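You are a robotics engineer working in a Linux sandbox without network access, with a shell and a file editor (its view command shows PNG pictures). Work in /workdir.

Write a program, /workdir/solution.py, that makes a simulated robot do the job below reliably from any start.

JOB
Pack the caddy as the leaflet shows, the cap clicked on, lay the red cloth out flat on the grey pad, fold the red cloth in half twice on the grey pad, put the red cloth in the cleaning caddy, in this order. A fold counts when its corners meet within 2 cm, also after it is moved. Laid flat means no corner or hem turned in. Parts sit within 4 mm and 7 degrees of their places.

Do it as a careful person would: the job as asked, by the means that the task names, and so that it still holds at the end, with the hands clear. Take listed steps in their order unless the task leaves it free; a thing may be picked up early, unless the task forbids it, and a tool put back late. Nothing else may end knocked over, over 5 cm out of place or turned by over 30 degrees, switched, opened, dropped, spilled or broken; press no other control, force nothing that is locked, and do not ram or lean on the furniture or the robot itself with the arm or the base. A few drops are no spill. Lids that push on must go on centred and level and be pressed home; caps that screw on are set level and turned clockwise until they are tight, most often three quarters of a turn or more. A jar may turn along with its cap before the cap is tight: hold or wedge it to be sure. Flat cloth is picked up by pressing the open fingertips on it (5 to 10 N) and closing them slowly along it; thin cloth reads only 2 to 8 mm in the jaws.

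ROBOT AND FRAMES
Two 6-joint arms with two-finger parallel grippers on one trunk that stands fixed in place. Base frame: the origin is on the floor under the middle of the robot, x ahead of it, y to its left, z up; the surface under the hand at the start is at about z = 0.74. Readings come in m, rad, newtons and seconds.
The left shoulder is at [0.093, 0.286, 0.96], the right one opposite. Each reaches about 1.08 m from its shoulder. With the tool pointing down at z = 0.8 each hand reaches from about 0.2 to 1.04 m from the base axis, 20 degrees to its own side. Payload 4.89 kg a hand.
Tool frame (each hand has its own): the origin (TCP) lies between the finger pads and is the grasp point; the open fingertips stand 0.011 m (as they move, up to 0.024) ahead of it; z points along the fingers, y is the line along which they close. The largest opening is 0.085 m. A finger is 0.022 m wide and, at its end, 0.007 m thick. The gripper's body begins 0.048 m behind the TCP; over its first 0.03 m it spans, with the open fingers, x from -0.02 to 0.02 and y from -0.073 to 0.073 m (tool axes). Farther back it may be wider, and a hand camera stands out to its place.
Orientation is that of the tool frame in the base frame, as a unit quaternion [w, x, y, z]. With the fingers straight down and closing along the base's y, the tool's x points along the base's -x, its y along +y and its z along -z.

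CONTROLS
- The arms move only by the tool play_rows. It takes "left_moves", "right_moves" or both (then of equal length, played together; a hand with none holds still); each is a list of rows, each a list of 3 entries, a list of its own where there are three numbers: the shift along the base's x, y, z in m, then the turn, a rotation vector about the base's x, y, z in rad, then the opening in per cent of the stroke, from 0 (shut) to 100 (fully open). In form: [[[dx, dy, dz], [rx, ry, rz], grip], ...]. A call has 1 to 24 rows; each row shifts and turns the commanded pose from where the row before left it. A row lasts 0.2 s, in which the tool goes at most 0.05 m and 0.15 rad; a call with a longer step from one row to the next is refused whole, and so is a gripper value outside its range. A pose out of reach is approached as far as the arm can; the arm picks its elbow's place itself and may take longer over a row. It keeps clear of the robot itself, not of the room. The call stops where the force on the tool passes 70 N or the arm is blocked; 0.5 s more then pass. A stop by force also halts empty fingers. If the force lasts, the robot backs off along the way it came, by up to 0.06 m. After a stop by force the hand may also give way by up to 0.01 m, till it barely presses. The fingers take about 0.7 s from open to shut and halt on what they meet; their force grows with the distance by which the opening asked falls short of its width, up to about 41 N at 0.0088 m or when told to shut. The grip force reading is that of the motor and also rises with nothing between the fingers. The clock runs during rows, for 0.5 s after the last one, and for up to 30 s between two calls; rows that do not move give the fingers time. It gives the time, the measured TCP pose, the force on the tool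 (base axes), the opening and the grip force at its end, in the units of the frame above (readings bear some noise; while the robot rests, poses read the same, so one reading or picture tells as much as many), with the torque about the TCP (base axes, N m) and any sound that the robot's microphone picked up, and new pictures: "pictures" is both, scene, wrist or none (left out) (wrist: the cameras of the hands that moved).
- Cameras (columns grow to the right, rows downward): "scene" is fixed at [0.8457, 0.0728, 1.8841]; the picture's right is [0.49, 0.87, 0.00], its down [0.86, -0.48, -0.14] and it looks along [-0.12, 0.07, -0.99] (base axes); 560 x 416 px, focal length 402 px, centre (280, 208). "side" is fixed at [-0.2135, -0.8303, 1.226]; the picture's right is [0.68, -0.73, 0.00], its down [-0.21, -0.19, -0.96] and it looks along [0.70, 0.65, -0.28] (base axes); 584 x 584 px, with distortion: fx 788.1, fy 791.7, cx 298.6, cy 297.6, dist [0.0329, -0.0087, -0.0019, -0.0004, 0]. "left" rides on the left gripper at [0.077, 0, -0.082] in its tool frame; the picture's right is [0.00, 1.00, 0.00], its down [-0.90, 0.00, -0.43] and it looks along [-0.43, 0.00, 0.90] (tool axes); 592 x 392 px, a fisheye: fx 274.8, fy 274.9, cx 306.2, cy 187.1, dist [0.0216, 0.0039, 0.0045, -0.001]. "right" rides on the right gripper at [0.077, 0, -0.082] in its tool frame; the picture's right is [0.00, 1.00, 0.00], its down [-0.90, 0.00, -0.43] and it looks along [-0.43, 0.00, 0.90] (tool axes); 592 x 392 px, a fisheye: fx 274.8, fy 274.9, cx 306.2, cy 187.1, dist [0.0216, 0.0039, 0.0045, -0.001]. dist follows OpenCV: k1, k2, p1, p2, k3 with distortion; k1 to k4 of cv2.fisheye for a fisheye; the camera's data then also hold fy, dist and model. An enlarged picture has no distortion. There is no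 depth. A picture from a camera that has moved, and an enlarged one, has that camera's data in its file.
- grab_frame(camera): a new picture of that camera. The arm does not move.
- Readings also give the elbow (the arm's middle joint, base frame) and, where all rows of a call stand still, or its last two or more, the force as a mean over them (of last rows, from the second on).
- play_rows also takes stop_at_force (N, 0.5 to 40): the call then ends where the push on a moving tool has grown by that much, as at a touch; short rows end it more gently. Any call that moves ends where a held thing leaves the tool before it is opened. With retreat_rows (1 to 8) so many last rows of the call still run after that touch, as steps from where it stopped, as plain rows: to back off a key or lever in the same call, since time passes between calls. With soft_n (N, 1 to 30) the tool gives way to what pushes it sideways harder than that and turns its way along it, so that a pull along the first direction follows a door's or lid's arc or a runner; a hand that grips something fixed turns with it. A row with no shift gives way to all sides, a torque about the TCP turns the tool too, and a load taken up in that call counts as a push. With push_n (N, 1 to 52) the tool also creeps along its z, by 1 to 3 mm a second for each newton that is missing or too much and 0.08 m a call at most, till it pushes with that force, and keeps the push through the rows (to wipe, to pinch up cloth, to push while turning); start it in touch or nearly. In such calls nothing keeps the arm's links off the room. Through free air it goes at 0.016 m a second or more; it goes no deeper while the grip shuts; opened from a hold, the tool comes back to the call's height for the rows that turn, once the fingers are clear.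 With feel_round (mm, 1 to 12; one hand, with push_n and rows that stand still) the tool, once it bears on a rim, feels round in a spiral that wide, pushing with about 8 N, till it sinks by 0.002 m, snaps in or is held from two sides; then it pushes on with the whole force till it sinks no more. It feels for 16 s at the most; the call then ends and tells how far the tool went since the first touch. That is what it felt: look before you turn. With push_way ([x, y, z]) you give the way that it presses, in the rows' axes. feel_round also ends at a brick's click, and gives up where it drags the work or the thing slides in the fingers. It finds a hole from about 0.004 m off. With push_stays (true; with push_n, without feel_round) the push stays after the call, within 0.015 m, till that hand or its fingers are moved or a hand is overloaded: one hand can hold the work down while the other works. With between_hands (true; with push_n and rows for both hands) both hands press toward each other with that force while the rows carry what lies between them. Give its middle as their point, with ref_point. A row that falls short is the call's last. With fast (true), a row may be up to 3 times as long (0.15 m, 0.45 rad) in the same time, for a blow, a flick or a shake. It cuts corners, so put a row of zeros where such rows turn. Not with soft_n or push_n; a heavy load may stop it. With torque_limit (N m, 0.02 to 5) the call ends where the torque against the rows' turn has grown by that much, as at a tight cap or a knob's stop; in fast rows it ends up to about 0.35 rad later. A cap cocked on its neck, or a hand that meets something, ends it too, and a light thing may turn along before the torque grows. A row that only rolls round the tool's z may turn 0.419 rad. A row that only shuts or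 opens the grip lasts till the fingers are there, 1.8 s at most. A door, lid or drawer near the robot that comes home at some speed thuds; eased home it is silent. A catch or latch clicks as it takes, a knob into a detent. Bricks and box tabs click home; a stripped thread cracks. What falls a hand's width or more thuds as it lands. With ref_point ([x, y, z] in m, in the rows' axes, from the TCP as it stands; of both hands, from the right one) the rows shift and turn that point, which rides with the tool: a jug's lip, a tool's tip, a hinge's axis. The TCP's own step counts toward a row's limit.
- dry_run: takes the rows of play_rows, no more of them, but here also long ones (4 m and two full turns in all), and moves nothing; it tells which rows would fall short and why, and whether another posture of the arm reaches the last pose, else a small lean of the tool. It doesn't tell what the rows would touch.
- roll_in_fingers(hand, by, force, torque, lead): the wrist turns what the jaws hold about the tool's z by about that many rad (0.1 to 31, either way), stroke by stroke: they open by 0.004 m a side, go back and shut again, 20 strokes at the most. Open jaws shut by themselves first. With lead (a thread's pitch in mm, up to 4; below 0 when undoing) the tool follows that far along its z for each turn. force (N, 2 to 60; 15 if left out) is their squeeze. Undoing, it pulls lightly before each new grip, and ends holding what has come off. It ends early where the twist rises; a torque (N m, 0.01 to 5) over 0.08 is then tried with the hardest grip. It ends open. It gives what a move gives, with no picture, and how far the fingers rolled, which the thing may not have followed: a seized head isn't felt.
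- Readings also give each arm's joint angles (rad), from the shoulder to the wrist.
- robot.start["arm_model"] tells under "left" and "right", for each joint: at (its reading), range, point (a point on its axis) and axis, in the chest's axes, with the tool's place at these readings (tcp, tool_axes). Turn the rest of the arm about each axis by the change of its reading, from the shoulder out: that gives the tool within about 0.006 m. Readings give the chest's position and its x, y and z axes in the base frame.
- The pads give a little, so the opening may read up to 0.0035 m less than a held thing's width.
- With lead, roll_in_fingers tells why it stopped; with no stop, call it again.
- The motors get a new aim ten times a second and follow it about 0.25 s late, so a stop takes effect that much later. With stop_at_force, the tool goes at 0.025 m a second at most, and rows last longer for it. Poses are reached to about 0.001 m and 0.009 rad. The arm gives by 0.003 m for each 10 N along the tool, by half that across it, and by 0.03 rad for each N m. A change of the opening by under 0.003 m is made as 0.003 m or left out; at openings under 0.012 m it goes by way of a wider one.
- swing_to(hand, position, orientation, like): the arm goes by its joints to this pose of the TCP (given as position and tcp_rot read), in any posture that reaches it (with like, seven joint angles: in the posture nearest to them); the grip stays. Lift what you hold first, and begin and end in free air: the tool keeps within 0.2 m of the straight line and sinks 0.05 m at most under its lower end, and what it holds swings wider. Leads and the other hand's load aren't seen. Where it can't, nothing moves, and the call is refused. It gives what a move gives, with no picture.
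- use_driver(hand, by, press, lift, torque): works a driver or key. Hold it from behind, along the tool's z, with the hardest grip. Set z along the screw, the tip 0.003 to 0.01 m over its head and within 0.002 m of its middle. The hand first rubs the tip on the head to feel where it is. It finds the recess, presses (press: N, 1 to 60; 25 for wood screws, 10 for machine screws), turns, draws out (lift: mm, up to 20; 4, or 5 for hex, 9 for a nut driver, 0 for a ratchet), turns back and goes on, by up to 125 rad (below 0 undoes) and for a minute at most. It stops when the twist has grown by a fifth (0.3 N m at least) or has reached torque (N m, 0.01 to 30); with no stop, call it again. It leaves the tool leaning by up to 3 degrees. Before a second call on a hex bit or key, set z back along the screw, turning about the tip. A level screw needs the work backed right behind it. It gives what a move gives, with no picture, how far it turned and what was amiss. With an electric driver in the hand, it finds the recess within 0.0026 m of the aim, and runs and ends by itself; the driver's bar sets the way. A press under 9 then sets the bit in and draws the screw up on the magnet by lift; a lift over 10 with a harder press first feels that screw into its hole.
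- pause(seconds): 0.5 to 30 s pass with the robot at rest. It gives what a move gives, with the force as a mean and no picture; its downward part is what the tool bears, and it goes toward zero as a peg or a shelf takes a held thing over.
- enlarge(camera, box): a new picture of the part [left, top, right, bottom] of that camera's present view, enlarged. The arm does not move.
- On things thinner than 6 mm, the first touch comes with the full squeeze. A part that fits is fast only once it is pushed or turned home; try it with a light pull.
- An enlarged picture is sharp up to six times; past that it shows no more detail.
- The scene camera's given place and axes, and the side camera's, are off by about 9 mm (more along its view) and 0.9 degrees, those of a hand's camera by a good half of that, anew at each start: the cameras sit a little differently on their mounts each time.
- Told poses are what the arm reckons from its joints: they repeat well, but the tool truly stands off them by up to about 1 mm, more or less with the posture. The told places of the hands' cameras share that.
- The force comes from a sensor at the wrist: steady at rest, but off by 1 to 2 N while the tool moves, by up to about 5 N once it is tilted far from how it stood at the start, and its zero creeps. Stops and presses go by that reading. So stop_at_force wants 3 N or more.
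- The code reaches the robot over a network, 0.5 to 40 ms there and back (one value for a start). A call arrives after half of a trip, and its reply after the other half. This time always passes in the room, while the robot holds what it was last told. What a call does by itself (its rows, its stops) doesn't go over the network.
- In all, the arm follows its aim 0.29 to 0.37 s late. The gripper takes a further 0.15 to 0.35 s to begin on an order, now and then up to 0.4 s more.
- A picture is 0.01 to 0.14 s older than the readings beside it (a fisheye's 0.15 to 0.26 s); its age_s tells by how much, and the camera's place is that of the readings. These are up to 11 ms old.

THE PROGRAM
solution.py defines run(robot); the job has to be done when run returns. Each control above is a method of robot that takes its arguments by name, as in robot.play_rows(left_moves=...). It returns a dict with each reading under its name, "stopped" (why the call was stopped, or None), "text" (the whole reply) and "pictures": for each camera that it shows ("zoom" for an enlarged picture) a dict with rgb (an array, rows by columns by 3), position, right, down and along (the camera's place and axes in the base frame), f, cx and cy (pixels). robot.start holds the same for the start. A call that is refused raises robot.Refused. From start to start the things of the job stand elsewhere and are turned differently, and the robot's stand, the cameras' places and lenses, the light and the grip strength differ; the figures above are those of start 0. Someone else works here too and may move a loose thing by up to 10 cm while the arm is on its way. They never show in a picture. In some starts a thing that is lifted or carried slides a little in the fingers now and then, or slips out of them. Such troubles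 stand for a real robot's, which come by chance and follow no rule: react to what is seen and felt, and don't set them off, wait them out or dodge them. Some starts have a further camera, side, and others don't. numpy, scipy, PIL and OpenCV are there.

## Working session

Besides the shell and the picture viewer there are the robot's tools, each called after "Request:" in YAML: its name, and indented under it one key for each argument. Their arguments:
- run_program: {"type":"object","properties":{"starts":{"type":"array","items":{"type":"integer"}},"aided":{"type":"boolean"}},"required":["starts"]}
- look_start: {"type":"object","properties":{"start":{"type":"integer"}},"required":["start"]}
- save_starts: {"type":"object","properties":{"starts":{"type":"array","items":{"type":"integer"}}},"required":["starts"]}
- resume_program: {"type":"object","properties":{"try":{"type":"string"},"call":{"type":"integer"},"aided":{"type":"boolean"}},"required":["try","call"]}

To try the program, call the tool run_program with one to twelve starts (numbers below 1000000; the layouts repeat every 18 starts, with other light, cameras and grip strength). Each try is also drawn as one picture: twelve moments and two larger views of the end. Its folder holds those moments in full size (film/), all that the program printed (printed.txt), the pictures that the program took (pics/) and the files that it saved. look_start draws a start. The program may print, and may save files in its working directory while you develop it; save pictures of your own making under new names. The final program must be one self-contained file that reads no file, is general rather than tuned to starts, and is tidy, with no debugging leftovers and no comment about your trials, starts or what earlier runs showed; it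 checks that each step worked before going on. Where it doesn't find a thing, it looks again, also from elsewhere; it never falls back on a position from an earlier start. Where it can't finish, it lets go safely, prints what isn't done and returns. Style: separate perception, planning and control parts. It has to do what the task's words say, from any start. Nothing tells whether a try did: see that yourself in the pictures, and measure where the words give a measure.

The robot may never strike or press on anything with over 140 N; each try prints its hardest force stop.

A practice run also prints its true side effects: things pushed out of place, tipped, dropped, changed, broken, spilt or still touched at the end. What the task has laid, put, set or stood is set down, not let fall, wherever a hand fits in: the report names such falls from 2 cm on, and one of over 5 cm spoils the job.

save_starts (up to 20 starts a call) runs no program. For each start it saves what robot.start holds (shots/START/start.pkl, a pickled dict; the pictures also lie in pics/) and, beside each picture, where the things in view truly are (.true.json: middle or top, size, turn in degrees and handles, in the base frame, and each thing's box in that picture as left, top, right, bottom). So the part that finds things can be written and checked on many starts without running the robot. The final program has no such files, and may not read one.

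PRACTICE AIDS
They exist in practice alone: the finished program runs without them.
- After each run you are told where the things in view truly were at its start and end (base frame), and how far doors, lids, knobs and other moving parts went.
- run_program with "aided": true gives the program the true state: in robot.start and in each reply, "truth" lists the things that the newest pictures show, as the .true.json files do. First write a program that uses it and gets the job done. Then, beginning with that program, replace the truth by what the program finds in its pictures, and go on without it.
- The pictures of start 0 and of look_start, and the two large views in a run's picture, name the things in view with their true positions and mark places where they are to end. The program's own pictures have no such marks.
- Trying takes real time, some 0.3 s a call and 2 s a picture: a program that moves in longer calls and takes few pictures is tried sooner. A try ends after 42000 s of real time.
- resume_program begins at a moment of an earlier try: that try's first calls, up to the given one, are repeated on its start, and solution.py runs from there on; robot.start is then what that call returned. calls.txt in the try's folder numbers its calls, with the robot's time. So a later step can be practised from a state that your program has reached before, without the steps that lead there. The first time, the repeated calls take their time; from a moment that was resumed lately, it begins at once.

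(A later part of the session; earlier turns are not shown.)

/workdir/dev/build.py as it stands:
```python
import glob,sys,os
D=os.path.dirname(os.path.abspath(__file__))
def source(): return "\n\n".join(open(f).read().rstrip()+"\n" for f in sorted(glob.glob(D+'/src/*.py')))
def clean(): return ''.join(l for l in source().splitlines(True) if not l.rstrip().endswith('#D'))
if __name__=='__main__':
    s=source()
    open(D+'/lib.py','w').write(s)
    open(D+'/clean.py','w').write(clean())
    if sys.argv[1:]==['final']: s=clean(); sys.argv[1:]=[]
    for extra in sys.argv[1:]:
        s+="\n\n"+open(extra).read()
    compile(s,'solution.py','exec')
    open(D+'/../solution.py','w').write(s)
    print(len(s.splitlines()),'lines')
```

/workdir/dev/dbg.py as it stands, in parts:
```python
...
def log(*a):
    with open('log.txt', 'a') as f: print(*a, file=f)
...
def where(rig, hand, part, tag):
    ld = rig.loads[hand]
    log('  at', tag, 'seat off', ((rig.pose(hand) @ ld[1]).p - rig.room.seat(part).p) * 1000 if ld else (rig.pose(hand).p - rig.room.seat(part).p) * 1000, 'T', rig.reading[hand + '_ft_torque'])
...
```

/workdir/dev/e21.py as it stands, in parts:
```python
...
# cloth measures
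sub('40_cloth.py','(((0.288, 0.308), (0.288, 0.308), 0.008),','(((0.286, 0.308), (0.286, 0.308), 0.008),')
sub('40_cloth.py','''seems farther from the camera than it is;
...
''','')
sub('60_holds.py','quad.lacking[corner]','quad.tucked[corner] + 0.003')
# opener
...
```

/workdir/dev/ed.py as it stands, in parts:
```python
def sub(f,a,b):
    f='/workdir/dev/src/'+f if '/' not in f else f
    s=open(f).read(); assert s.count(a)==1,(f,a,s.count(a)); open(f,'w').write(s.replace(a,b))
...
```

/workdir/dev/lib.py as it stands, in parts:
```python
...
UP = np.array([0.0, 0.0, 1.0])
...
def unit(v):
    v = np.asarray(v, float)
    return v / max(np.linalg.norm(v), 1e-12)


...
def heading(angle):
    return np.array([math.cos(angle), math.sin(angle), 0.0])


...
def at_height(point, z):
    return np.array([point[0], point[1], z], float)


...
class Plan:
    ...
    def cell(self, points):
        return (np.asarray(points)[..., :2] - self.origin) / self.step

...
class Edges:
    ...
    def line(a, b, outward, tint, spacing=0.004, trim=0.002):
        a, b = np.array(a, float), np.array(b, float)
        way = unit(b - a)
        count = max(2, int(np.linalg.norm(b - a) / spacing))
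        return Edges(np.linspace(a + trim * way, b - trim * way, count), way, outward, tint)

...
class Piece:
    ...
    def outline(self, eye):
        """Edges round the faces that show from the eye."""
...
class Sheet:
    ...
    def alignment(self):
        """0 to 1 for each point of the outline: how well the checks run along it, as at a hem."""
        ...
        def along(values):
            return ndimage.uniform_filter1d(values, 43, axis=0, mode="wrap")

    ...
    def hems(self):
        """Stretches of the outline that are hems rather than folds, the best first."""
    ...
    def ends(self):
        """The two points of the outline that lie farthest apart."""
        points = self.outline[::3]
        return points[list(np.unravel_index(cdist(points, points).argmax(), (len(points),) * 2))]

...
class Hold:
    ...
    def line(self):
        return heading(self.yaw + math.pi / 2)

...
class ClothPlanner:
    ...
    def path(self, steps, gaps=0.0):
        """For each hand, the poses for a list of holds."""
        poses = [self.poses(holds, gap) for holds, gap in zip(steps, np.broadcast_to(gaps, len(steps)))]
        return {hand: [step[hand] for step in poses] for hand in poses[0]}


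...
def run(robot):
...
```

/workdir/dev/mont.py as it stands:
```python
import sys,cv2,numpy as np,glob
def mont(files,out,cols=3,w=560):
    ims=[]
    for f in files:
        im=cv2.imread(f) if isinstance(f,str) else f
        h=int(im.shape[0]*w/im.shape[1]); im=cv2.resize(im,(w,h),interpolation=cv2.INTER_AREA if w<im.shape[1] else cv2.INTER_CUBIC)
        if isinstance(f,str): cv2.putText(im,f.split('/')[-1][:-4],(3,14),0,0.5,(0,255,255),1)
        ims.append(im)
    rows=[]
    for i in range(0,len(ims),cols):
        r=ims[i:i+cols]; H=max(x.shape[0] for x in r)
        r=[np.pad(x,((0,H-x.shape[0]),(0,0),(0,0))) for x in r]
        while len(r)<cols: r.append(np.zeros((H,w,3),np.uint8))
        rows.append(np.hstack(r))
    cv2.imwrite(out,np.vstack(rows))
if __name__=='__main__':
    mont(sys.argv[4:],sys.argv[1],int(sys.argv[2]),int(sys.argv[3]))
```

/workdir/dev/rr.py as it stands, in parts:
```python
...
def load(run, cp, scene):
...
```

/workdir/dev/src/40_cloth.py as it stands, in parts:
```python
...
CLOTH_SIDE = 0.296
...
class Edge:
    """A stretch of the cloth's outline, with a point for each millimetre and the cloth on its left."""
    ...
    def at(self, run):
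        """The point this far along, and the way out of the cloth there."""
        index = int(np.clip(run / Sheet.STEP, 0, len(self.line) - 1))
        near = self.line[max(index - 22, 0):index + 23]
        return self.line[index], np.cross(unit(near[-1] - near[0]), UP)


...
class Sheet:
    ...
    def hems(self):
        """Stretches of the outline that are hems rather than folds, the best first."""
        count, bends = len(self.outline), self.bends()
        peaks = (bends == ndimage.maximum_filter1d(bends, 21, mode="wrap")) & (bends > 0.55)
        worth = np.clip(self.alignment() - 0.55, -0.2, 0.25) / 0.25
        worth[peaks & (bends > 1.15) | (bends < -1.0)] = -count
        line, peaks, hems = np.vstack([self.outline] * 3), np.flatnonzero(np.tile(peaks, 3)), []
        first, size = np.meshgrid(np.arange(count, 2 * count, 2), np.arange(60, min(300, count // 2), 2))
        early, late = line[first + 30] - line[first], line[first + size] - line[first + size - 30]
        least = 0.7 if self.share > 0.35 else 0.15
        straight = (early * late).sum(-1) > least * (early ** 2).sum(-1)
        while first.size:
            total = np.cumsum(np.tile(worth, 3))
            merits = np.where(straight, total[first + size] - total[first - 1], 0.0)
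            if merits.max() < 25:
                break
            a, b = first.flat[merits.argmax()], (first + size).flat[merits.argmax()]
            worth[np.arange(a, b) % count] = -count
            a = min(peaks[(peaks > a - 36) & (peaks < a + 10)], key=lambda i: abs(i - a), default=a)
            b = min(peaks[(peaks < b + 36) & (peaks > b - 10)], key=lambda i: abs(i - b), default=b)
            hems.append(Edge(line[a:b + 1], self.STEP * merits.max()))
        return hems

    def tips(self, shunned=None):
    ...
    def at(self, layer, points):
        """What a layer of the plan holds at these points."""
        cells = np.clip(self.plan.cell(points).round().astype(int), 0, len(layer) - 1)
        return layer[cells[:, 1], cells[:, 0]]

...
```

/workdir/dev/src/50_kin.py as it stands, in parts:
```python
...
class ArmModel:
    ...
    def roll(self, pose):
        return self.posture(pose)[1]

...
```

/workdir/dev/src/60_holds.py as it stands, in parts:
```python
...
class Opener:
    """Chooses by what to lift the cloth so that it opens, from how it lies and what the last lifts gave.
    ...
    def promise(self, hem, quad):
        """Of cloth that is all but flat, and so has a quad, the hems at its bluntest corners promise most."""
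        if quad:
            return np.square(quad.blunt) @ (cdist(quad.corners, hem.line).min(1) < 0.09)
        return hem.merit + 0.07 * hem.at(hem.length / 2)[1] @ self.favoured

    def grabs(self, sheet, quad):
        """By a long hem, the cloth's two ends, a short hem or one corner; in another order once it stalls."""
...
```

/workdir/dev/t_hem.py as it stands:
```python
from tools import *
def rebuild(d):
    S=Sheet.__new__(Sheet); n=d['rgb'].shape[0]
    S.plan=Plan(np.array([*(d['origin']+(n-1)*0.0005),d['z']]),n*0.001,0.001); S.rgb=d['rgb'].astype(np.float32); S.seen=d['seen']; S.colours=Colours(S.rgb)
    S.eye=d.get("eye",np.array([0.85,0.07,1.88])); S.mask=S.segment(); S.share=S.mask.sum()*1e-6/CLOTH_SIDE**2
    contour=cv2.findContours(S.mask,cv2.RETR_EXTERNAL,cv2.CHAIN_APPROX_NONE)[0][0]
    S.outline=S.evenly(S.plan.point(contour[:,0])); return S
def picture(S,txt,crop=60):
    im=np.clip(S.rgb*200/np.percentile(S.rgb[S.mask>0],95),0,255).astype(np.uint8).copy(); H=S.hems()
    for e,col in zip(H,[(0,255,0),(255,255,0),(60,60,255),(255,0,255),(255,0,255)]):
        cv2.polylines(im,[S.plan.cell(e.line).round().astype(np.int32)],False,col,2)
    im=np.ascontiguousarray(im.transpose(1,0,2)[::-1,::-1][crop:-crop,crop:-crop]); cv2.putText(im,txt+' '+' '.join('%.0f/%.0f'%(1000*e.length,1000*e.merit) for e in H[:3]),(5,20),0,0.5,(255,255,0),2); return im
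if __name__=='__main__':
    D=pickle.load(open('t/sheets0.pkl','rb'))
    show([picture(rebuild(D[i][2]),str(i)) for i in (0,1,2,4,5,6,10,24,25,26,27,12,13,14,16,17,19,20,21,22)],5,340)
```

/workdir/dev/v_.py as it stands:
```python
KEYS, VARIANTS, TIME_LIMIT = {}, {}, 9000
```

View /workdir/v/a.png

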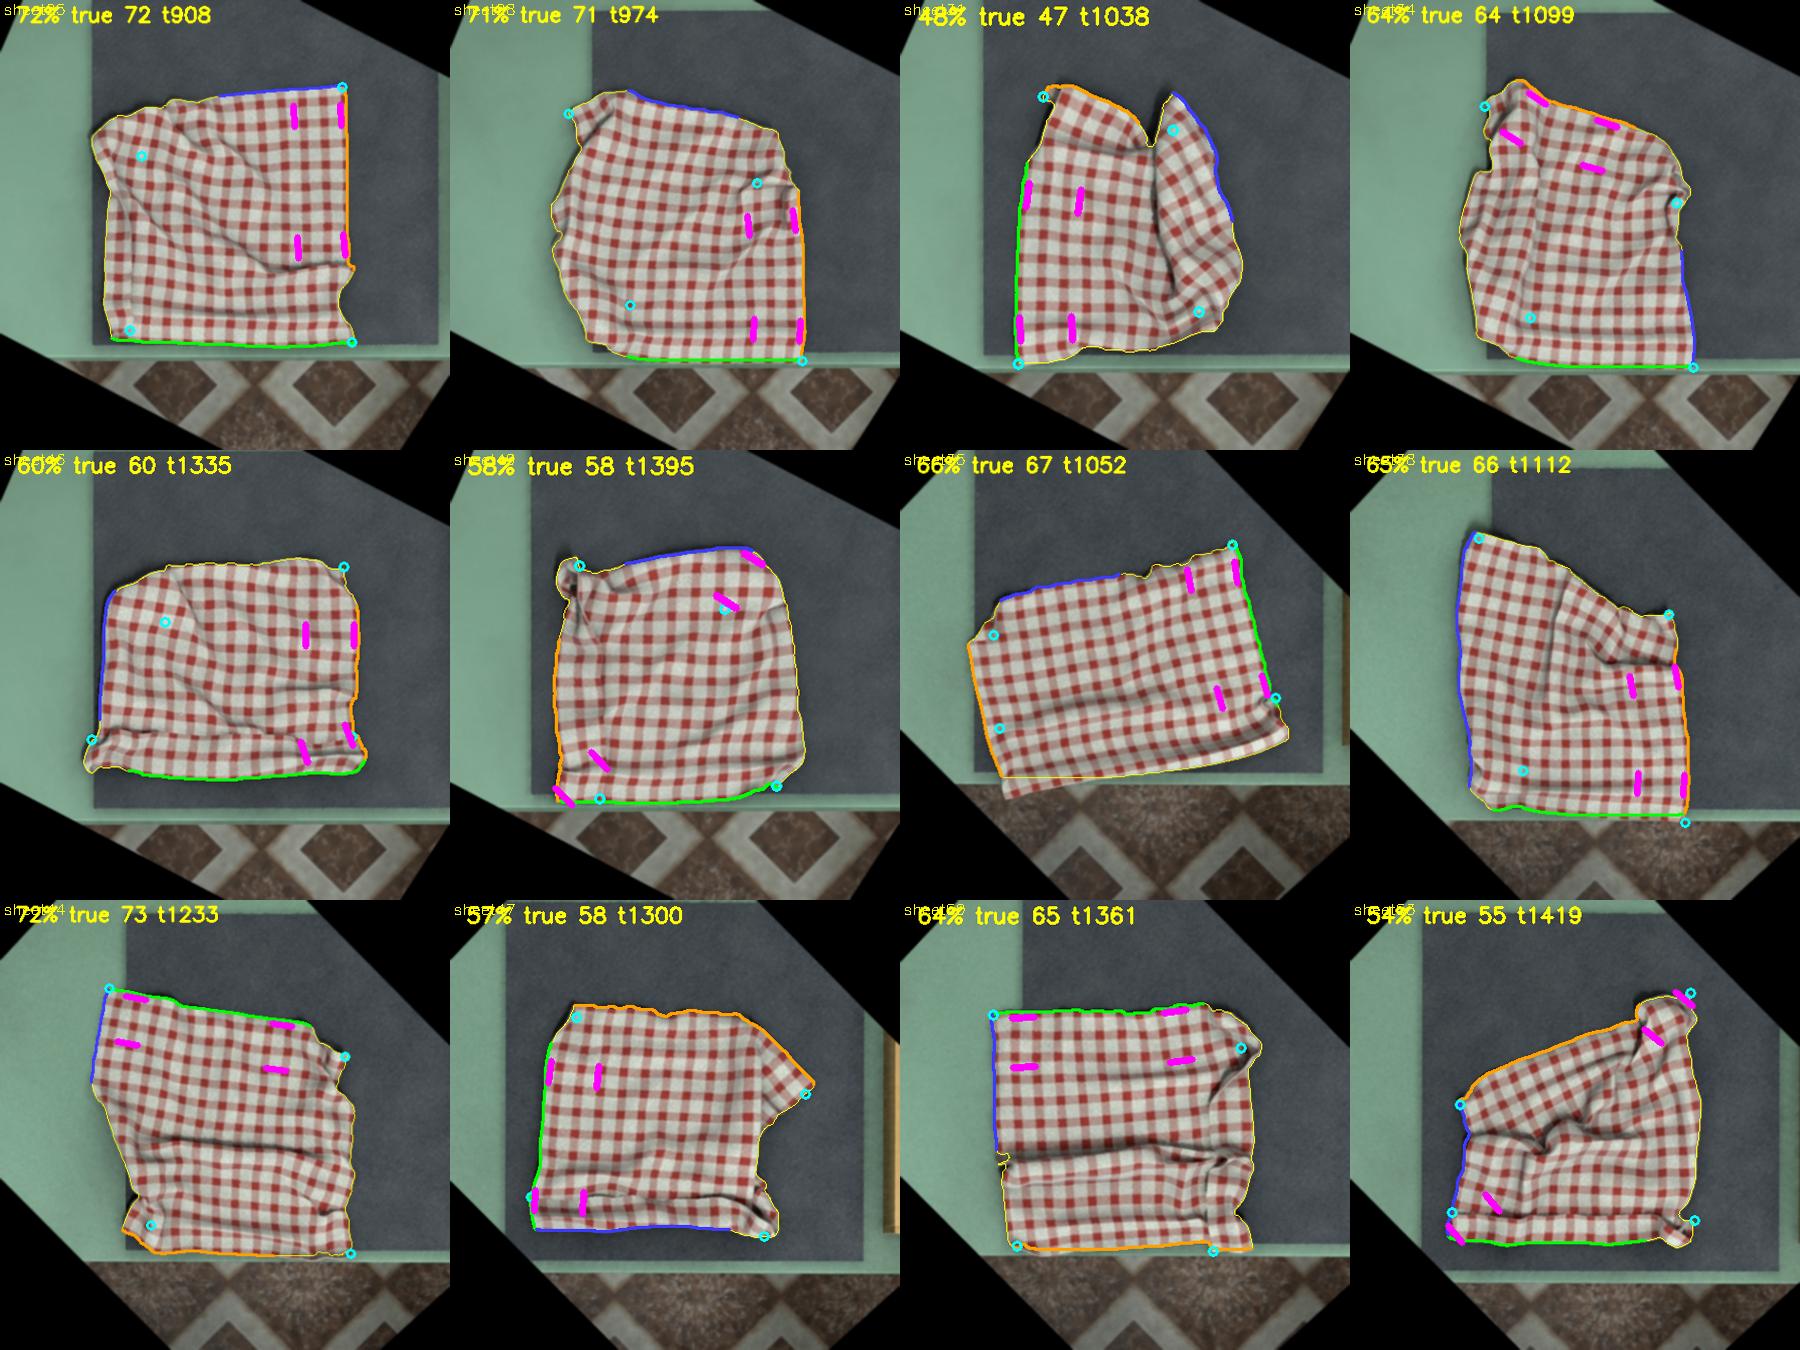

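```bash
cd /workdir/dev; cat t6.py; sed -n 1,40p t_cloth.py; ls ../runs | tail -50 | tr '\n' ' '; ls ../runs/0{45,46,47,48,49,50}_*/sheet*.pkl 2>/dev/null | wc -l
```

```text
from tools import *
import t_cloth,re,os
rows=[]
for fn in sorted(glob.glob('/workdir/runs/04[4-9]_*/log.txt')+glob.glob('/workdir/runs/05*/log.txt')):
    D=os.path.dirname(fn); ev=[]; last=None; folded=False
    for l in open(fn):
        if l.startswith('SHEET'): m=re.match(r'SHEET (\d+) +area (\S+)',l); last=(int(m[1]),float(m[2]))
        elif l.startswith('  PLAN'):
            pts=[np.array([float(v) for v in x.split()]) for x in re.findall(r'[lr] \[(.*?)\] yaw',l)]
            ev.append(dict(n=last[0],share=last[1],pts=pts,flip='FLIP' in l,span=0,gaps=[],folded=folded))
        elif l.startswith('  HUNG') and ev: ev[-1]['span']=float(l.split()[2]); ev[-1]['gaps']=re.findall(r'gap (\S+)',l)
        elif l.startswith('FOLD 1'): folded=True; ev[-1]['fold']=True
    for i,e in enumerate(ev):
        if e['share']>0.9 or e.get('fold'): continue
        togo=next((j-i for j in range(i,len(ev)) if ev[j]['share']>0.9),None)
        try: S=t_cloth.rebuild(pickle.load(open(D+'/sheet%02d.pkl'%e['n'],'rb')))
        except Exception: continue
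        kind,L,mer,near='one' if len(e['pts'])==1 else 'ends',0,0,0
        if kind=='ends':
            for h in S.hems():
                a,b=h.at(0.03)[0],h.at(h.length-0.03)[0]; d=cdist(np.array([a,b])[:,:2],np.array(e['pts'])[:,:2])
                if min(max(d[0,0],d[1,1]),max(d[0,1],d[1,0]))<0.056 and h.length>0.12: kind,L,mer,near='hem',h.length,h.merit,h.at(h.length/2)[1][0]<-0.8; break
        rows.append((D[14:],e['n'],kind,L,mer,bool(near),e['share'],ev[i+1]['share'] if i+1<len(ev) else None,togo,e['span'],e['gaps'],e['folded'],ev[i-1]['span'] if i else 0))
pickle.dump(rows,open('/tmp/rows.pkl','wb'))
from t_hem import *
import time,lib
D=None
def moved(S,shift):
    S=copy.copy(S); S.plan=copy.copy(S.plan); S.plan.origin=S.plan.origin+shift[:2]; S.outline=S.outline+at_height(shift,0); return S
class Q:
    def __init__(s,m,a,b,yaw=0):
        R=turn(UP*yaw); s.corners=m+np.array([[a,-b,0],[a,b,0],[-a,b,0],[-a,-b,0]])@R.T/2; s.outs=[R@heading(i*math.pi/2) for i in range(4)]; s.middle=m; s.lengths=np.array([b,a,b,a])
    def midpoint(s,e): return (s.corners[e]+s.corners[(e+1)%4])/2
def desc(c): return 'NONE' if c is None else 'cost %.1f %s %s'%(c.cost,'FLIP'*getattr(c,'flip',0),c.way[:2].round())+' '.join('%s %.2f>%.2f d%.0f'%(h[0],np.linalg.norm(x.tilt),np.linalg.norm(c.end[h].tilt),1000*x.draw) for h,x in c.start.items())
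def setup(s):
    st=pickle.load(open(f'/workdir/shots/{s}/start.pkl','rb')); R=FakeRig(st); T={}
    for f in glob.glob(f'/workdir/shots/{s}/pics/*.true.json'):
        for t in json.load(open(f))['things']: T.setdefault(t['name'],{}).update(t)
    room=Room(); room.pad=Pose(T['grey pad']['top']); room.caddy=Pose(room.pad.p+[-0.01,-0.31,-0.004]); room.packed=set(PARTS); room.outline=np.array([[-1,0,room.pad.p[0]-0.19]])
    room.leaflet=Box(Pose(room.pad.apply([0.2,0,0]),turn([0,0.55,0]))@Pose([0.05,0,0.16]),(0.1,0.46,0.38))
    return R,room,T
if __name__=='__main__':
  SH={i:rebuild(D[i][2]) for i in (0,2,4,10,1,14,22)}
  for s in map(int,sys.argv[1:]):
    R,room,T=setup(s); pl=ClothPlanner(R.arms,room); print(s,room.pad.p)
    for i,S in SH.items():
        m=np.array(T['red cloth']['centre']) if i in (0,2,4,10) else room.pad.p+[0,0.03,0]
        S=moved(S,m-S.outline.mean(0)); t0=time.time()
        for k,g in enumerate(spreading_grabs(S)):
            c=pl.spreading(g)
            if c and i!=22: break
            if i==22 and k<4: print('      hem',g.body.round(),desc(c))
            if i==22 and k==3: break
        print('  sheet',i,'grab',k,'unseen %.2f'%g.unseen,desc(c),'%.1fs'%(time.time()-t0))
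    m=room.pad.p+[0,0.01,0.002]
    for tag,q,e in (('f1 side',Q(m,.296,.296),(1,3)),('f2 x',Q(m,.296,.148),(0,2)),('f1 x',Q(m,.296,.296),(0,2)),('f2 side',Q(m,.148,.296),(1,3))):
        t0=time.time(); print('  ',tag,desc(pl.folding(q,e)),'%.1fs'%(time.time()-t0))
    for sp in range(4): print('   stow',sp,desc(pl.stowing(Q(m,.148,.148),sp)))
045_start9 046_start9 047_start36 047_start39 047_start40 047_start41 047_start42 047_start43 047_start44 047_start46 047_start47 047_start48 047_start51 047_start53 048_start54 048_start55 048_start56 048_start57 048_start58 048_start59 048_start61 048_start62 048_start64 048_start66 048_start68 048_start70 049_start73 049_start74 049_start76 049_start78 049_start80 049_start81 049_start82 049_start83 049_start85 049_start87 049_start88 049_start89 050_start101 050_start102 050_start104 050_start105 050_start107 050_start90 050_start91 050_start93 050_start94 050_start95 050_start97 050_start98 1261
```

```bash
cd /workdir/dev; python3 build.py dbg.py v_.py; cat > t11.py <<'E'
from tools import *
import t_cloth,re,os
rows=[]
for fn in sorted(glob.glob('/workdir/runs/04[0-9]_*/log.txt')+glob.glob('/workdir/runs/05*/log.txt')):
    D=os.path.dirname(fn); ev=[]; last=None
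    for l in open(fn):
        if l.startswith('SHEET'): m=re.match(r'SHEET (\d+) +area (\S+)',l); last=m and (int(m[1]),float(m[2]))
        elif l.startswith('  PLAN') and last:
            pts=[np.array([float(v) for v in x.split()]) for x in re.findall(r'[lr] \[(.*?)\] yaw',l)]
            ev.append(dict(D=D,n=last[0],share=last[1],pts=pts,flip='FLIP' in l,span=0,gaps=[]))
        elif l.startswith('  HUNG') and ev: ev[-1]['span']=float(l.split()[2]); ev[-1]['gaps']=[float(x) for x in re.findall(r'gap (\S+)',l)]
        elif l.startswith('FOLD 1') and ev: ev[-1]['fold']=True
    for i,e in enumerate(ev):
        if e['share']>0.9 or e.get('fold'): continue
        e['togo']=next((j-i for j in range(i,len(ev)) if ev[j]['share']>0.9),None); e['next']=ev[i+1]['share'] if i+1<len(ev) else None
        try: d=pickle.load(open(D+'/sheet%02d.pkl'%e['n'],'rb')); S=t_cloth.rebuild(d)
        except Exception: continue
        e['true']=d['true']; e['outline']=S.outline; e['align']=S.alignment(); e['mask']=S.mask; e['origin']=S.plan.origin; e['z']=S.plan.z
        rows.append(e)
pickle.dump(rows,open('/tmp/lifts.pkl','wb')); print(len(rows))
E
time python3 t11.py
cat > t12.py <<'E'
import pickle,numpy as np
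from scipy.spatial.distance import cdist
R=[r for r in pickle.load(open('/tmp/lifts.pkl','rb')) if r['next'] is not None and len(r['pts'])==2 and len(r['true'])==4]
for r in R:
    d=cdist(np.array(r['pts'])[:,:2],r['true'][:,:2])
    r['adj']=min(max(d[0,i],d[1,(i+s)%4]) for i in range(4) for s in (1,-1))
for lo,hi in ((0,0.35),(0.35,0.55),(0.55,0.9)):
    print('share',lo,hi)
    for a,b in ((0,.055),(.055,.075),(.075,.1),(.1,.14),(.14,1)):
        Q=[r for r in R if lo<=r['share']<hi and a<=r['adj']<b]
        if Q: print('   adj %.3f-%.3f n %3d next %.2f p(flat) %.2f togo %.1f span %.2f'%(a,b,len(Q),np.mean([r['next'] for r in Q]),np.mean([r['next']>.9 for r in Q]),np.mean([r['togo'] or 12 for r in Q]),np.mean([r['span'] for r in Q])))
E
python3 t12.py
```

```text
3412 lines
385
share 0 0.35
   adj 0.000-0.055 n  72 next 0.46 p(flat) 0.00 togo 6.4 span 0.18
   adj 0.055-0.075 n  27 next 0.40 p(flat) 0.00 togo 7.8 span 0.15
   adj 0.075-0.100 n  17 next 0.40 p(flat) 0.00 togo 7.9 span 0.17
   adj 0.100-0.140 n   4 next 0.27 p(flat) 0.00 togo 10.8 span 0.08
   adj 0.140-1.000 n   8 next 0.24 p(flat) 0.00 togo 11.5 span 0.08
share 0.35 0.55
   adj 0.000-0.055 n  73 next 0.63 p(flat) 0.18 togo 5.6 span 0.17
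   adj 0.055-0.075 n  17 next 0.59 p(flat) 0.18 togo 7.5 span 0.15
   adj 0.075-0.100 n  22 next 0.44 p(flat) 0.00 togo 8.3 span 0.15
   adj 0.100-0.140 n  22 next 0.43 p(flat) 0.00 togo 8.3 span 0.21
   adj 0.140-1.000 n   5 next 0.35 p(flat) 0.00 togo 5.8 span 0.09
share 0.55 0.9
   adj 0.000-0.055 n  61 next 0.89 p(flat) 0.72 togo 2.0 span 0.21
   adj 0.055-0.075 n  20 next 0.66 p(flat) 0.15 togo 6.8 span 0.16
   adj 0.075-0.100 n   6 next 0.55 p(flat) 0.00 togo 7.5 span 0.15
   adj 0.100-0.140 n   4 next 0.56 p(flat) 0.00 togo 7.0 span 0.11
   adj 0.140-1.000 n   2 next 0.43 p(flat) 0.00 togo 7.0 span 0.24
real	0m14.724s
user	0m12.492s
sys	0m0.709s
```

```bash
cd /workdir/dev; cat > t13.py <<'E'
from tools import *
import t_cloth
R=[r for r in pickle.load(open('/tmp/lifts.pkl','rb')) if len(r['true'])==4 and r['share']>0.3]
import os
if not os.path.exists('/tmp/hems.pkl'):
    for r in R:
        S=t_cloth.rebuild(pickle.load(open(r['D']+'/sheet%02d.pkl'%r['n'],'rb'))); r['hems']=[]
        for h in S.hems():
            a=cdist(h.line[:1],S.outline).argmin(); r['hems'].append((a,a+len(h.line)-1,h.merit))
    pickle.dump(R,open('/tmp/hems.pkl','wb'))
R=pickle.load(open('/tmp/hems.pkl','rb'))
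def prolong(line,a,b,wide,w,gain):
    n=len(line); way=unit(line[b%n]-line[a%n]); ends=[]
    room=0.296-np.linalg.norm(line[b%n]-line[a%n])
    for end,step in ((a,-1),(b,1)):
        on=line[(end+step*np.arange(200))%n]-line[end%n]; along,aside=step*on@way,np.abs(on@np.cross(UP,way))
        sc=np.where(np.logical_and.accumulate(aside<wide)&(along<room),along-w*aside,0)
        k=sc.argmax() if sc.max()>gain else 0; room-=along[k]; ends.append(end+step*k)
    return ends
def adj(r,a,b):
    L=r['outline']; n=len(L); way=unit(L[b%n]-L[a%n]); seg=L[np.arange(a,b+1)%n]; run=(seg-seg[0])@way
    pts=[seg[np.argmax(run>0.03)],seg[len(run)-1-np.argmax(run[::-1]<run[-1]-0.03)]]
    pts=[p+0.029*np.cross(UP,way) for p in pts]
    d=cdist(np.array(pts)[:,:2],r['true'][:,:2]); return min(max(d[0,i],d[1,(i+s)%4]) for i in range(4) for s in (1,-1)),run[-1]
if __name__=='__main__':
  for P in [None,(.02,1,.02),(.03,1,.02),(.04,1,.02),(.04,1,.01),(.04,.7,.02),(.05,1,.02),(.05,.7,.02),(.04,1.3,.015)]:
    out=[]
    for lo,hi in ((0.3,0.45),(0.45,0.55),(0.55,0.75),(.75,.9)):
        ok=[];best=[];ok2=[]
        for r in R:
            if not lo<=r['share']<hi: continue
            H=[(a,b,m) for a,b,m in r['hems'] if m>0.055 and b-a>120]
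            if not H: continue
            E=[adj(r,*(prolong(r['outline'],a,b,*P) if P else (a,b))) for a,b,m in H]
            ok.append(E[0][0]<0.057); best.append(min(e[0] for e in E)<0.057)
            k=np.argmax([m+0.6*e[1] for (a,b,m),e in zip(H,E)]); ok2.append(E[k][0]<0.057)
        out.append('%d/%d/%d of %d'%(sum(ok),sum(ok2),sum(best),len(ok)))
    print(P,out)
E
python3 t13.py
```

```text
None ['36/36/40 of 72', '53/54/62 of 82', '52/53/65 of 75', '20/20/23 of 23']
(0.02, 1, 0.02) ['53/54/57 of 72', '63/64/70 of 82', '65/66/74 of 75', '20/20/23 of 23']
(0.03, 1, 0.02) ['56/57/61 of 72', '64/66/71 of 82', '68/69/74 of 75', '20/20/23 of 23']
(0.04, 1, 0.02) ['55/56/61 of 72', '64/66/73 of 82', '68/69/74 of 75', '20/20/23 of 23']
(0.04, 1, 0.01) ['58/60/63 of 72', '66/69/76 of 82', '71/71/74 of 75', '21/21/23 of 23']
(0.04, 0.7, 0.02) ['57/58/63 of 72', '65/68/76 of 82', '70/70/74 of 75', '21/21/23 of 23']
(0.05, 1, 0.02) ['56/57/63 of 72', '64/66/73 of 82', '68/69/74 of 75', '20/20/23 of 23']
(0.05, 0.7, 0.02) ['57/58/64 of 72', '65/68/76 of 82', '70/70/74 of 75', '21/21/23 of 23']
(0.04, 1.3, 0.015) ['55/56/61 of 72', '64/66/73 of 82', '67/68/74 of 75', '20/20/23 of 23']
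```

```bash
cd /workdir/dev; cp -r src ../v/src_ctx22; python3 - <<'E'
from ed import *
sub('40_cloth.py','''            hems.append(Edge(line[a:b + 1], self.STEP * merits.max()))
        return hems
''','''            a, b = self.prolonged(line, a, b) if self.share < 0.8 else (a, b)
            hems.append(Edge(line[a:b + 1], self.STEP * merits.max()))
        return hems

    @staticmethod
    def prolonged(line, first, last):
        """Where a stretch of the line ends if it goes on over pleats, as far as it keeps its direction."""
        way, ends = unit(line[last] - line[first]), []
        spare = CLOTH_SIDE - np.linalg.norm(line[last] - line[first])
        for end, step in ((first, -1), (last, 1)):
            onward = line[end::step][:200] - line[end]
            along, aside = step * onward @ way, np.abs(onward @ np.cross(UP, way))
            gains = np.where(np.logical_and.accumulate(aside < 0.04) & (along < spare), along - aside, 0.0)
            count = gains.argmax() if gains.max() > 0.01 else 0
            spare -= along[count]
            ends.append(end + step * count)
        return ends
''')
sub('60_holds.py','''        return hem.merit + 0.07 * hem.at(hem.length / 2)[1] @ self.favoured''','''        return hem.merit + 0.6 * hem.length + 0.11 * hem.at(hem.length / 2)[1] @ self.favoured''')
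E
python3 build.py dbg.py v_.py; cat > t14.py <<'E'
from tools import *
import t_cloth,random
R=[r for r in pickle.load(open('/tmp/lifts.pkl','rb')) if len(r['true'])==4 and float(sys.argv[1])<r['share']<float(sys.argv[2]) and r['next'] is not None and r['next']<0.9]
random.seed(int(sys.argv[3])); random.shuffle(R); ims=[]
for r in R[:24]:
    S=t_cloth.rebuild(pickle.load(open(r['D']+'/sheet%02d.pkl'%r['n'],'rb')))
    im=np.clip(S.rgb*200/np.percentile(S.rgb[S.mask>0],95),0,255).astype(np.uint8); im=np.ascontiguousarray(im.transpose(1,0,2)[::-1,::-1]); H,W=im.shape[:2]
    def px(p): c=S.plan.cell(p); return (int(W-1-c[1]),int(H-1-c[0]))
    for p in r['true']: cv2.circle(im,px(p),4,(0,255,255),2)
    for p in r['pts']: cv2.circle(im,px(at_height(p,0.744)),6,(255,0,255),2)
    for g,col in zip(Opener().grabs(S,None)[:2],((0,255,0),(255,160,0))):
        for pl in g.places:
            q=pl[0]; cv2.line(im,px(q.p+0.021*heading(q.line)),px(q.p-0.021*heading(q.line)),col,3)
    c=px(S.outline.mean(0)); im=cv2.getRectSubPix(im,(380,380),c)
    cv2.putText(im,'%s %d %.2f>%.2f'%(r['D'][14:].replace('_start',':'),r['n'],r['share'],r['next']),(3,18),0,0.6,(255,255,0),2); ims.append(cv2.resize(im,(320,320)))
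while len(ims)%6: ims.append(0*ims[0])
cv2.imwrite('/workdir/v/a.png',np.vstack([np.hstack(ims[i:i+6]) for i in range(0,len(ims),6)])[...,::-1])
E
python3 t14.py 0.5 0.9 1
```

```text
3427 lines
```

View /workdir/v/a.png

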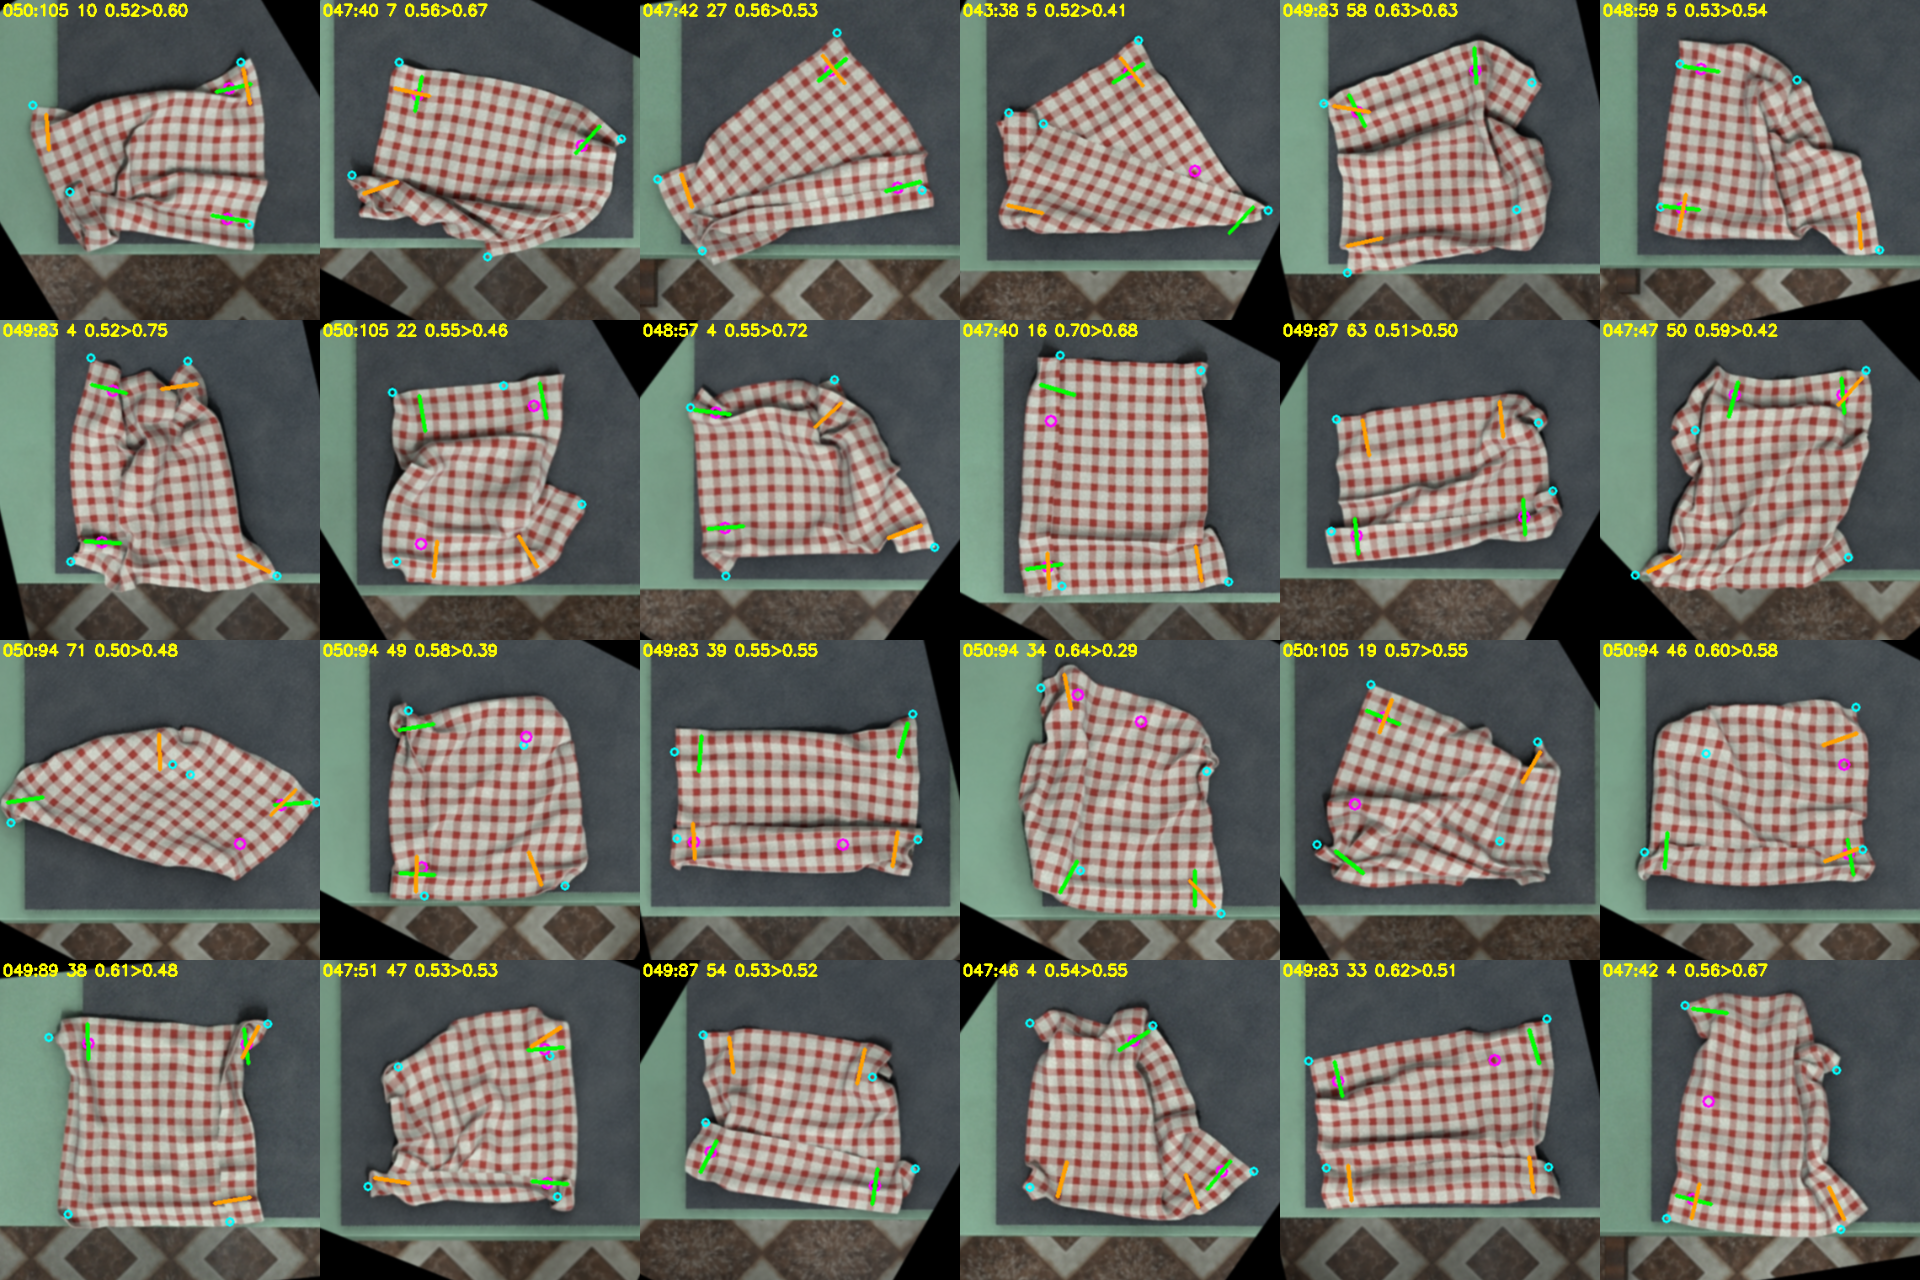

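```bash
cd /workdir/dev; cat > t15.py <<'E'
import re,glob,numpy as np
for fn in sorted(glob.glob('/workdir/runs/04[7-9]_*/log.txt')+glob.glob('/workdir/runs/05*/log.txt')):
    out=[];L=open(fn).read().split('\n')
    for i,l in enumerate(L):
        m=re.match(r'SHEET (\d+) +area (\S+) true (\S+) (\[.*\]) hems',l)
        if m and float(m[2])>0.96:
            q=re.search(r'len \[(.*?)\] blunt \[(.*?)\] ragged (\d+)',L[i+1]); 
            tc=np.array(eval(m[4])); d=np.linalg.norm(tc-np.roll(tc,1,0),axis=1)
            out.append('%s%s/%s r%s b%d min%d/%d'%('*' if 'CHECKPOINT flat' in L[i+2] else '',m[2],m[3],q[3],max(map(float,q[2].split())),min(map(float,q[1].split())),d.min()))
    print(fn[14:-8],' | '.join(out))
E
python3 t15.py
```

```text
047_start36 
047_start39 *1.003/0.99 r3 b4 min294/291
047_start40 *0.993/0.99 r4 b6 min293/289 | *0.998/0.98 r6 b8 min292/287
047_start41 *0.999/0.98 r6 b7 min294/288 | *0.999/1.0 r5 b7 min291/289
047_start42 *1.007/1.0 r4 b5 min293/292 | 1.004/1.0 r8 b11 min294/285 | 1.008/1.0 r9 b12 min295/284 | *1.008/1.0 r8 b12 min295/284
047_start43 *1.007/0.98 r4 b6 min293/290 | 0.999/1.0 r10 b15 min291/279 | 0.996/0.99 r10 b14 min293/277 | 1.010/0.98 r9 b12 min296/283 | 1.008/0.99 r8 b11 min295/284 | 1.007/1.0 r9 b12 min295/284 | *1.009/1.0 r8 b12 min295/284
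047_start44 
047_start46 *0.984/0.97 r5 b5 min290/285 | *0.988/0.98 r5 b6 min290/289
047_start47 0.977/0.97 r11 b8 min286/287 | *0.995/0.98 r5 b6 min292/289
047_start48 0.963/0.97 r8 b10 min276/263 | 0.985/0.97 r6 b6 min282/267 | 0.987/0.97 r6 b7 min284/268 | 0.990/0.97 r6 b7 min286/270 | 0.983/0.98 r9 b8 min281/273 | 0.996/0.98 r11 b12 min290/274 | 0.993/0.97 r9 b10 min290/277 | 0.994/1.0 r9 b6 min291/277 | *0.995/0.98 r8 b9 min290/278
047_start51 0.985/0.97 r24 b32 min292/249 | *1.010/0.99 r5 b7 min294/290
047_start53 *1.011/0.99 r3 b4 min294/293
048_start54 *0.997/0.98 r7 b7 min294/286 | 0.990/0.98 r7 b10 min287/283 | 0.995/0.98 r6 b8 min289/284 | *0.993/0.98 r6 b8 min289/283
048_start55 *1.000/0.99 r2 b3 min288/287
048_start56 0.980/0.96 r28 b36 min291/238 | 0.995/0.97 r8 b9 min290/283 | 0.996/0.99 r7 b10 min289/287 | 0.992/0.98 r7 b8 min287/284 | 0.993/0.98 r8 b8 min288/286 | *1.001/0.99 r6 b8 min293/287
048_start57 *1.004/1.0 r5 b6 min291/290
048_start58 0.992/0.98 r12 b17 min292/274 | 0.991/0.98 r6 b9 min290/281 | 0.989/0.98 r6 b9 min290/281 | 0.979/0.98 r8 b8 min282/273 | *0.988/0.98 r4 b6 min290/290
048_start59 *1.010/1.0 r6 b7 min294/287
048_start61 *1.003/0.98 r4 b5 min293/288
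048_start62 *1.008/0.99 r6 b8 min293/282
048_start64 *1.007/0.98 r2 b3 min293/292
048_start66 *0.990/0.98 r3 b4 min291/288
048_start68 *1.001/1.0 r3 b3 min293/292
048_start70 
049_start73 *0.997/0.99 r3 b3 min290/286
049_start74 0.990/1.0 r5 b5 min287/288 | 0.978/0.97 r5 b3 min287/287 | 0.992/0.98 r9 b12 min288/283 | 0.982/0.97 r8 b10 min286/283 | 1.004/1.0 r9 b12 min295/281 | 1.007/0.99 r7 b8 min294/287 | *1.010/1.0 r4 b5 min294/290
049_start76 0.979/0.96 r17 b24 min290/274 | 0.980/0.98 r17 b15 min290/275 | 0.995/0.97 r9 b13 min292/278 | 0.996/0.98 r8 b9 min294/282 | 0.988/0.98 r14 b10 min291/283 | 0.994/0.98 r4 b5 min291/288 | *0.985/0.97 r4 b5 min290/285 | 0.989/0.98 r10 b12 min290/285 | 0.984/1.0 r5 b7 min290/287 | 1.001/0.98 r6 b9 min294/288 | *1.004/1.0 r4 b5 min295/291
049_start78 0.965/0.97 r26 b32 min283/217 | 0.968/0.95 r30 b39 min285/216 | 1.008/0.98 r6 b9 min295/286 | 1.007/1.0 r4 b6 min293/290 | *1.006/1.0 r4 b6 min294/290
049_start80 *1.006/0.98 r5 b5 min292/286
049_start81 1.007/0.98 r6 b7 min294/286 | *1.004/0.99 r4 b6 min293/287
049_start82 *1.000/0.98 r5 b7 min294/287
049_start83 *1.001/0.98 r3 b4 min294/290 | 0.985/0.98 r9 b11 min288/278 | 0.985/0.98 r7 b8 min288/283 | *0.999/0.98 r3 b5 min294/288
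049_start85 *1.009/0.98 r5 b7 min295/290
049_start87 *1.000/1.0 r5 b3 min290/288 | 0.992/0.99 r6 b7 min288/288 | 0.991/0.98 r6 b8 min288/285 | *1.006/0.99 r6 b7 min295/288
049_start88 *1.003/1.0 r3 b3 min293/290
049_start89 *1.004/0.99 r3 b3 min294/291 | 0.976/0.97 r15 b19 min285/263 | 0.985/0.98 r13 b17 min289/272 | 0.981/0.96 r12 b16 min288/272 | 1.005/0.96 r20 b12 min291/272 | 0.990/0.99 r9 b12 min288/281 | 0.996/0.99 r4 b6 min292/288 | *0.988/0.98 r4 b5 min290/285
050_start101 *1.007/1.0 r3 b3 min294/293
050_start102 *0.974/0.97 r6 b6 min288/284 | 0.972/0.97 r12 b16 min286/277 | 0.985/0.98 r11 b13 min290/272 | 0.991/1.0 r11 b14 min292/276 | *0.996/0.98 r6 b6 min293/286
050_start104 *1.002/0.99 r5 b6 min293/288
050_start105 1.000/1.0 r10 b14 min291/282 | *1.003/0.98 r6 b8 min295/288
050_start107 0.990/1.0 r22 b31 min289/253 | *1.011/1.0 r5 b7 min296/289
050_start90 *1.003/1.0 r4 b6 min291/291
050_start91 *1.012/0.98 r2 b2 min294/295
050_start93 
050_start94 
050_start95 1.002/0.98 r10 b14 min294/284 | *1.003/1.0 r5 b7 min294/291
050_start97 *1.000/1.0 r4 b6 min289/286
050_start98 *1.008/1.0 r4 b5 min295/292
```

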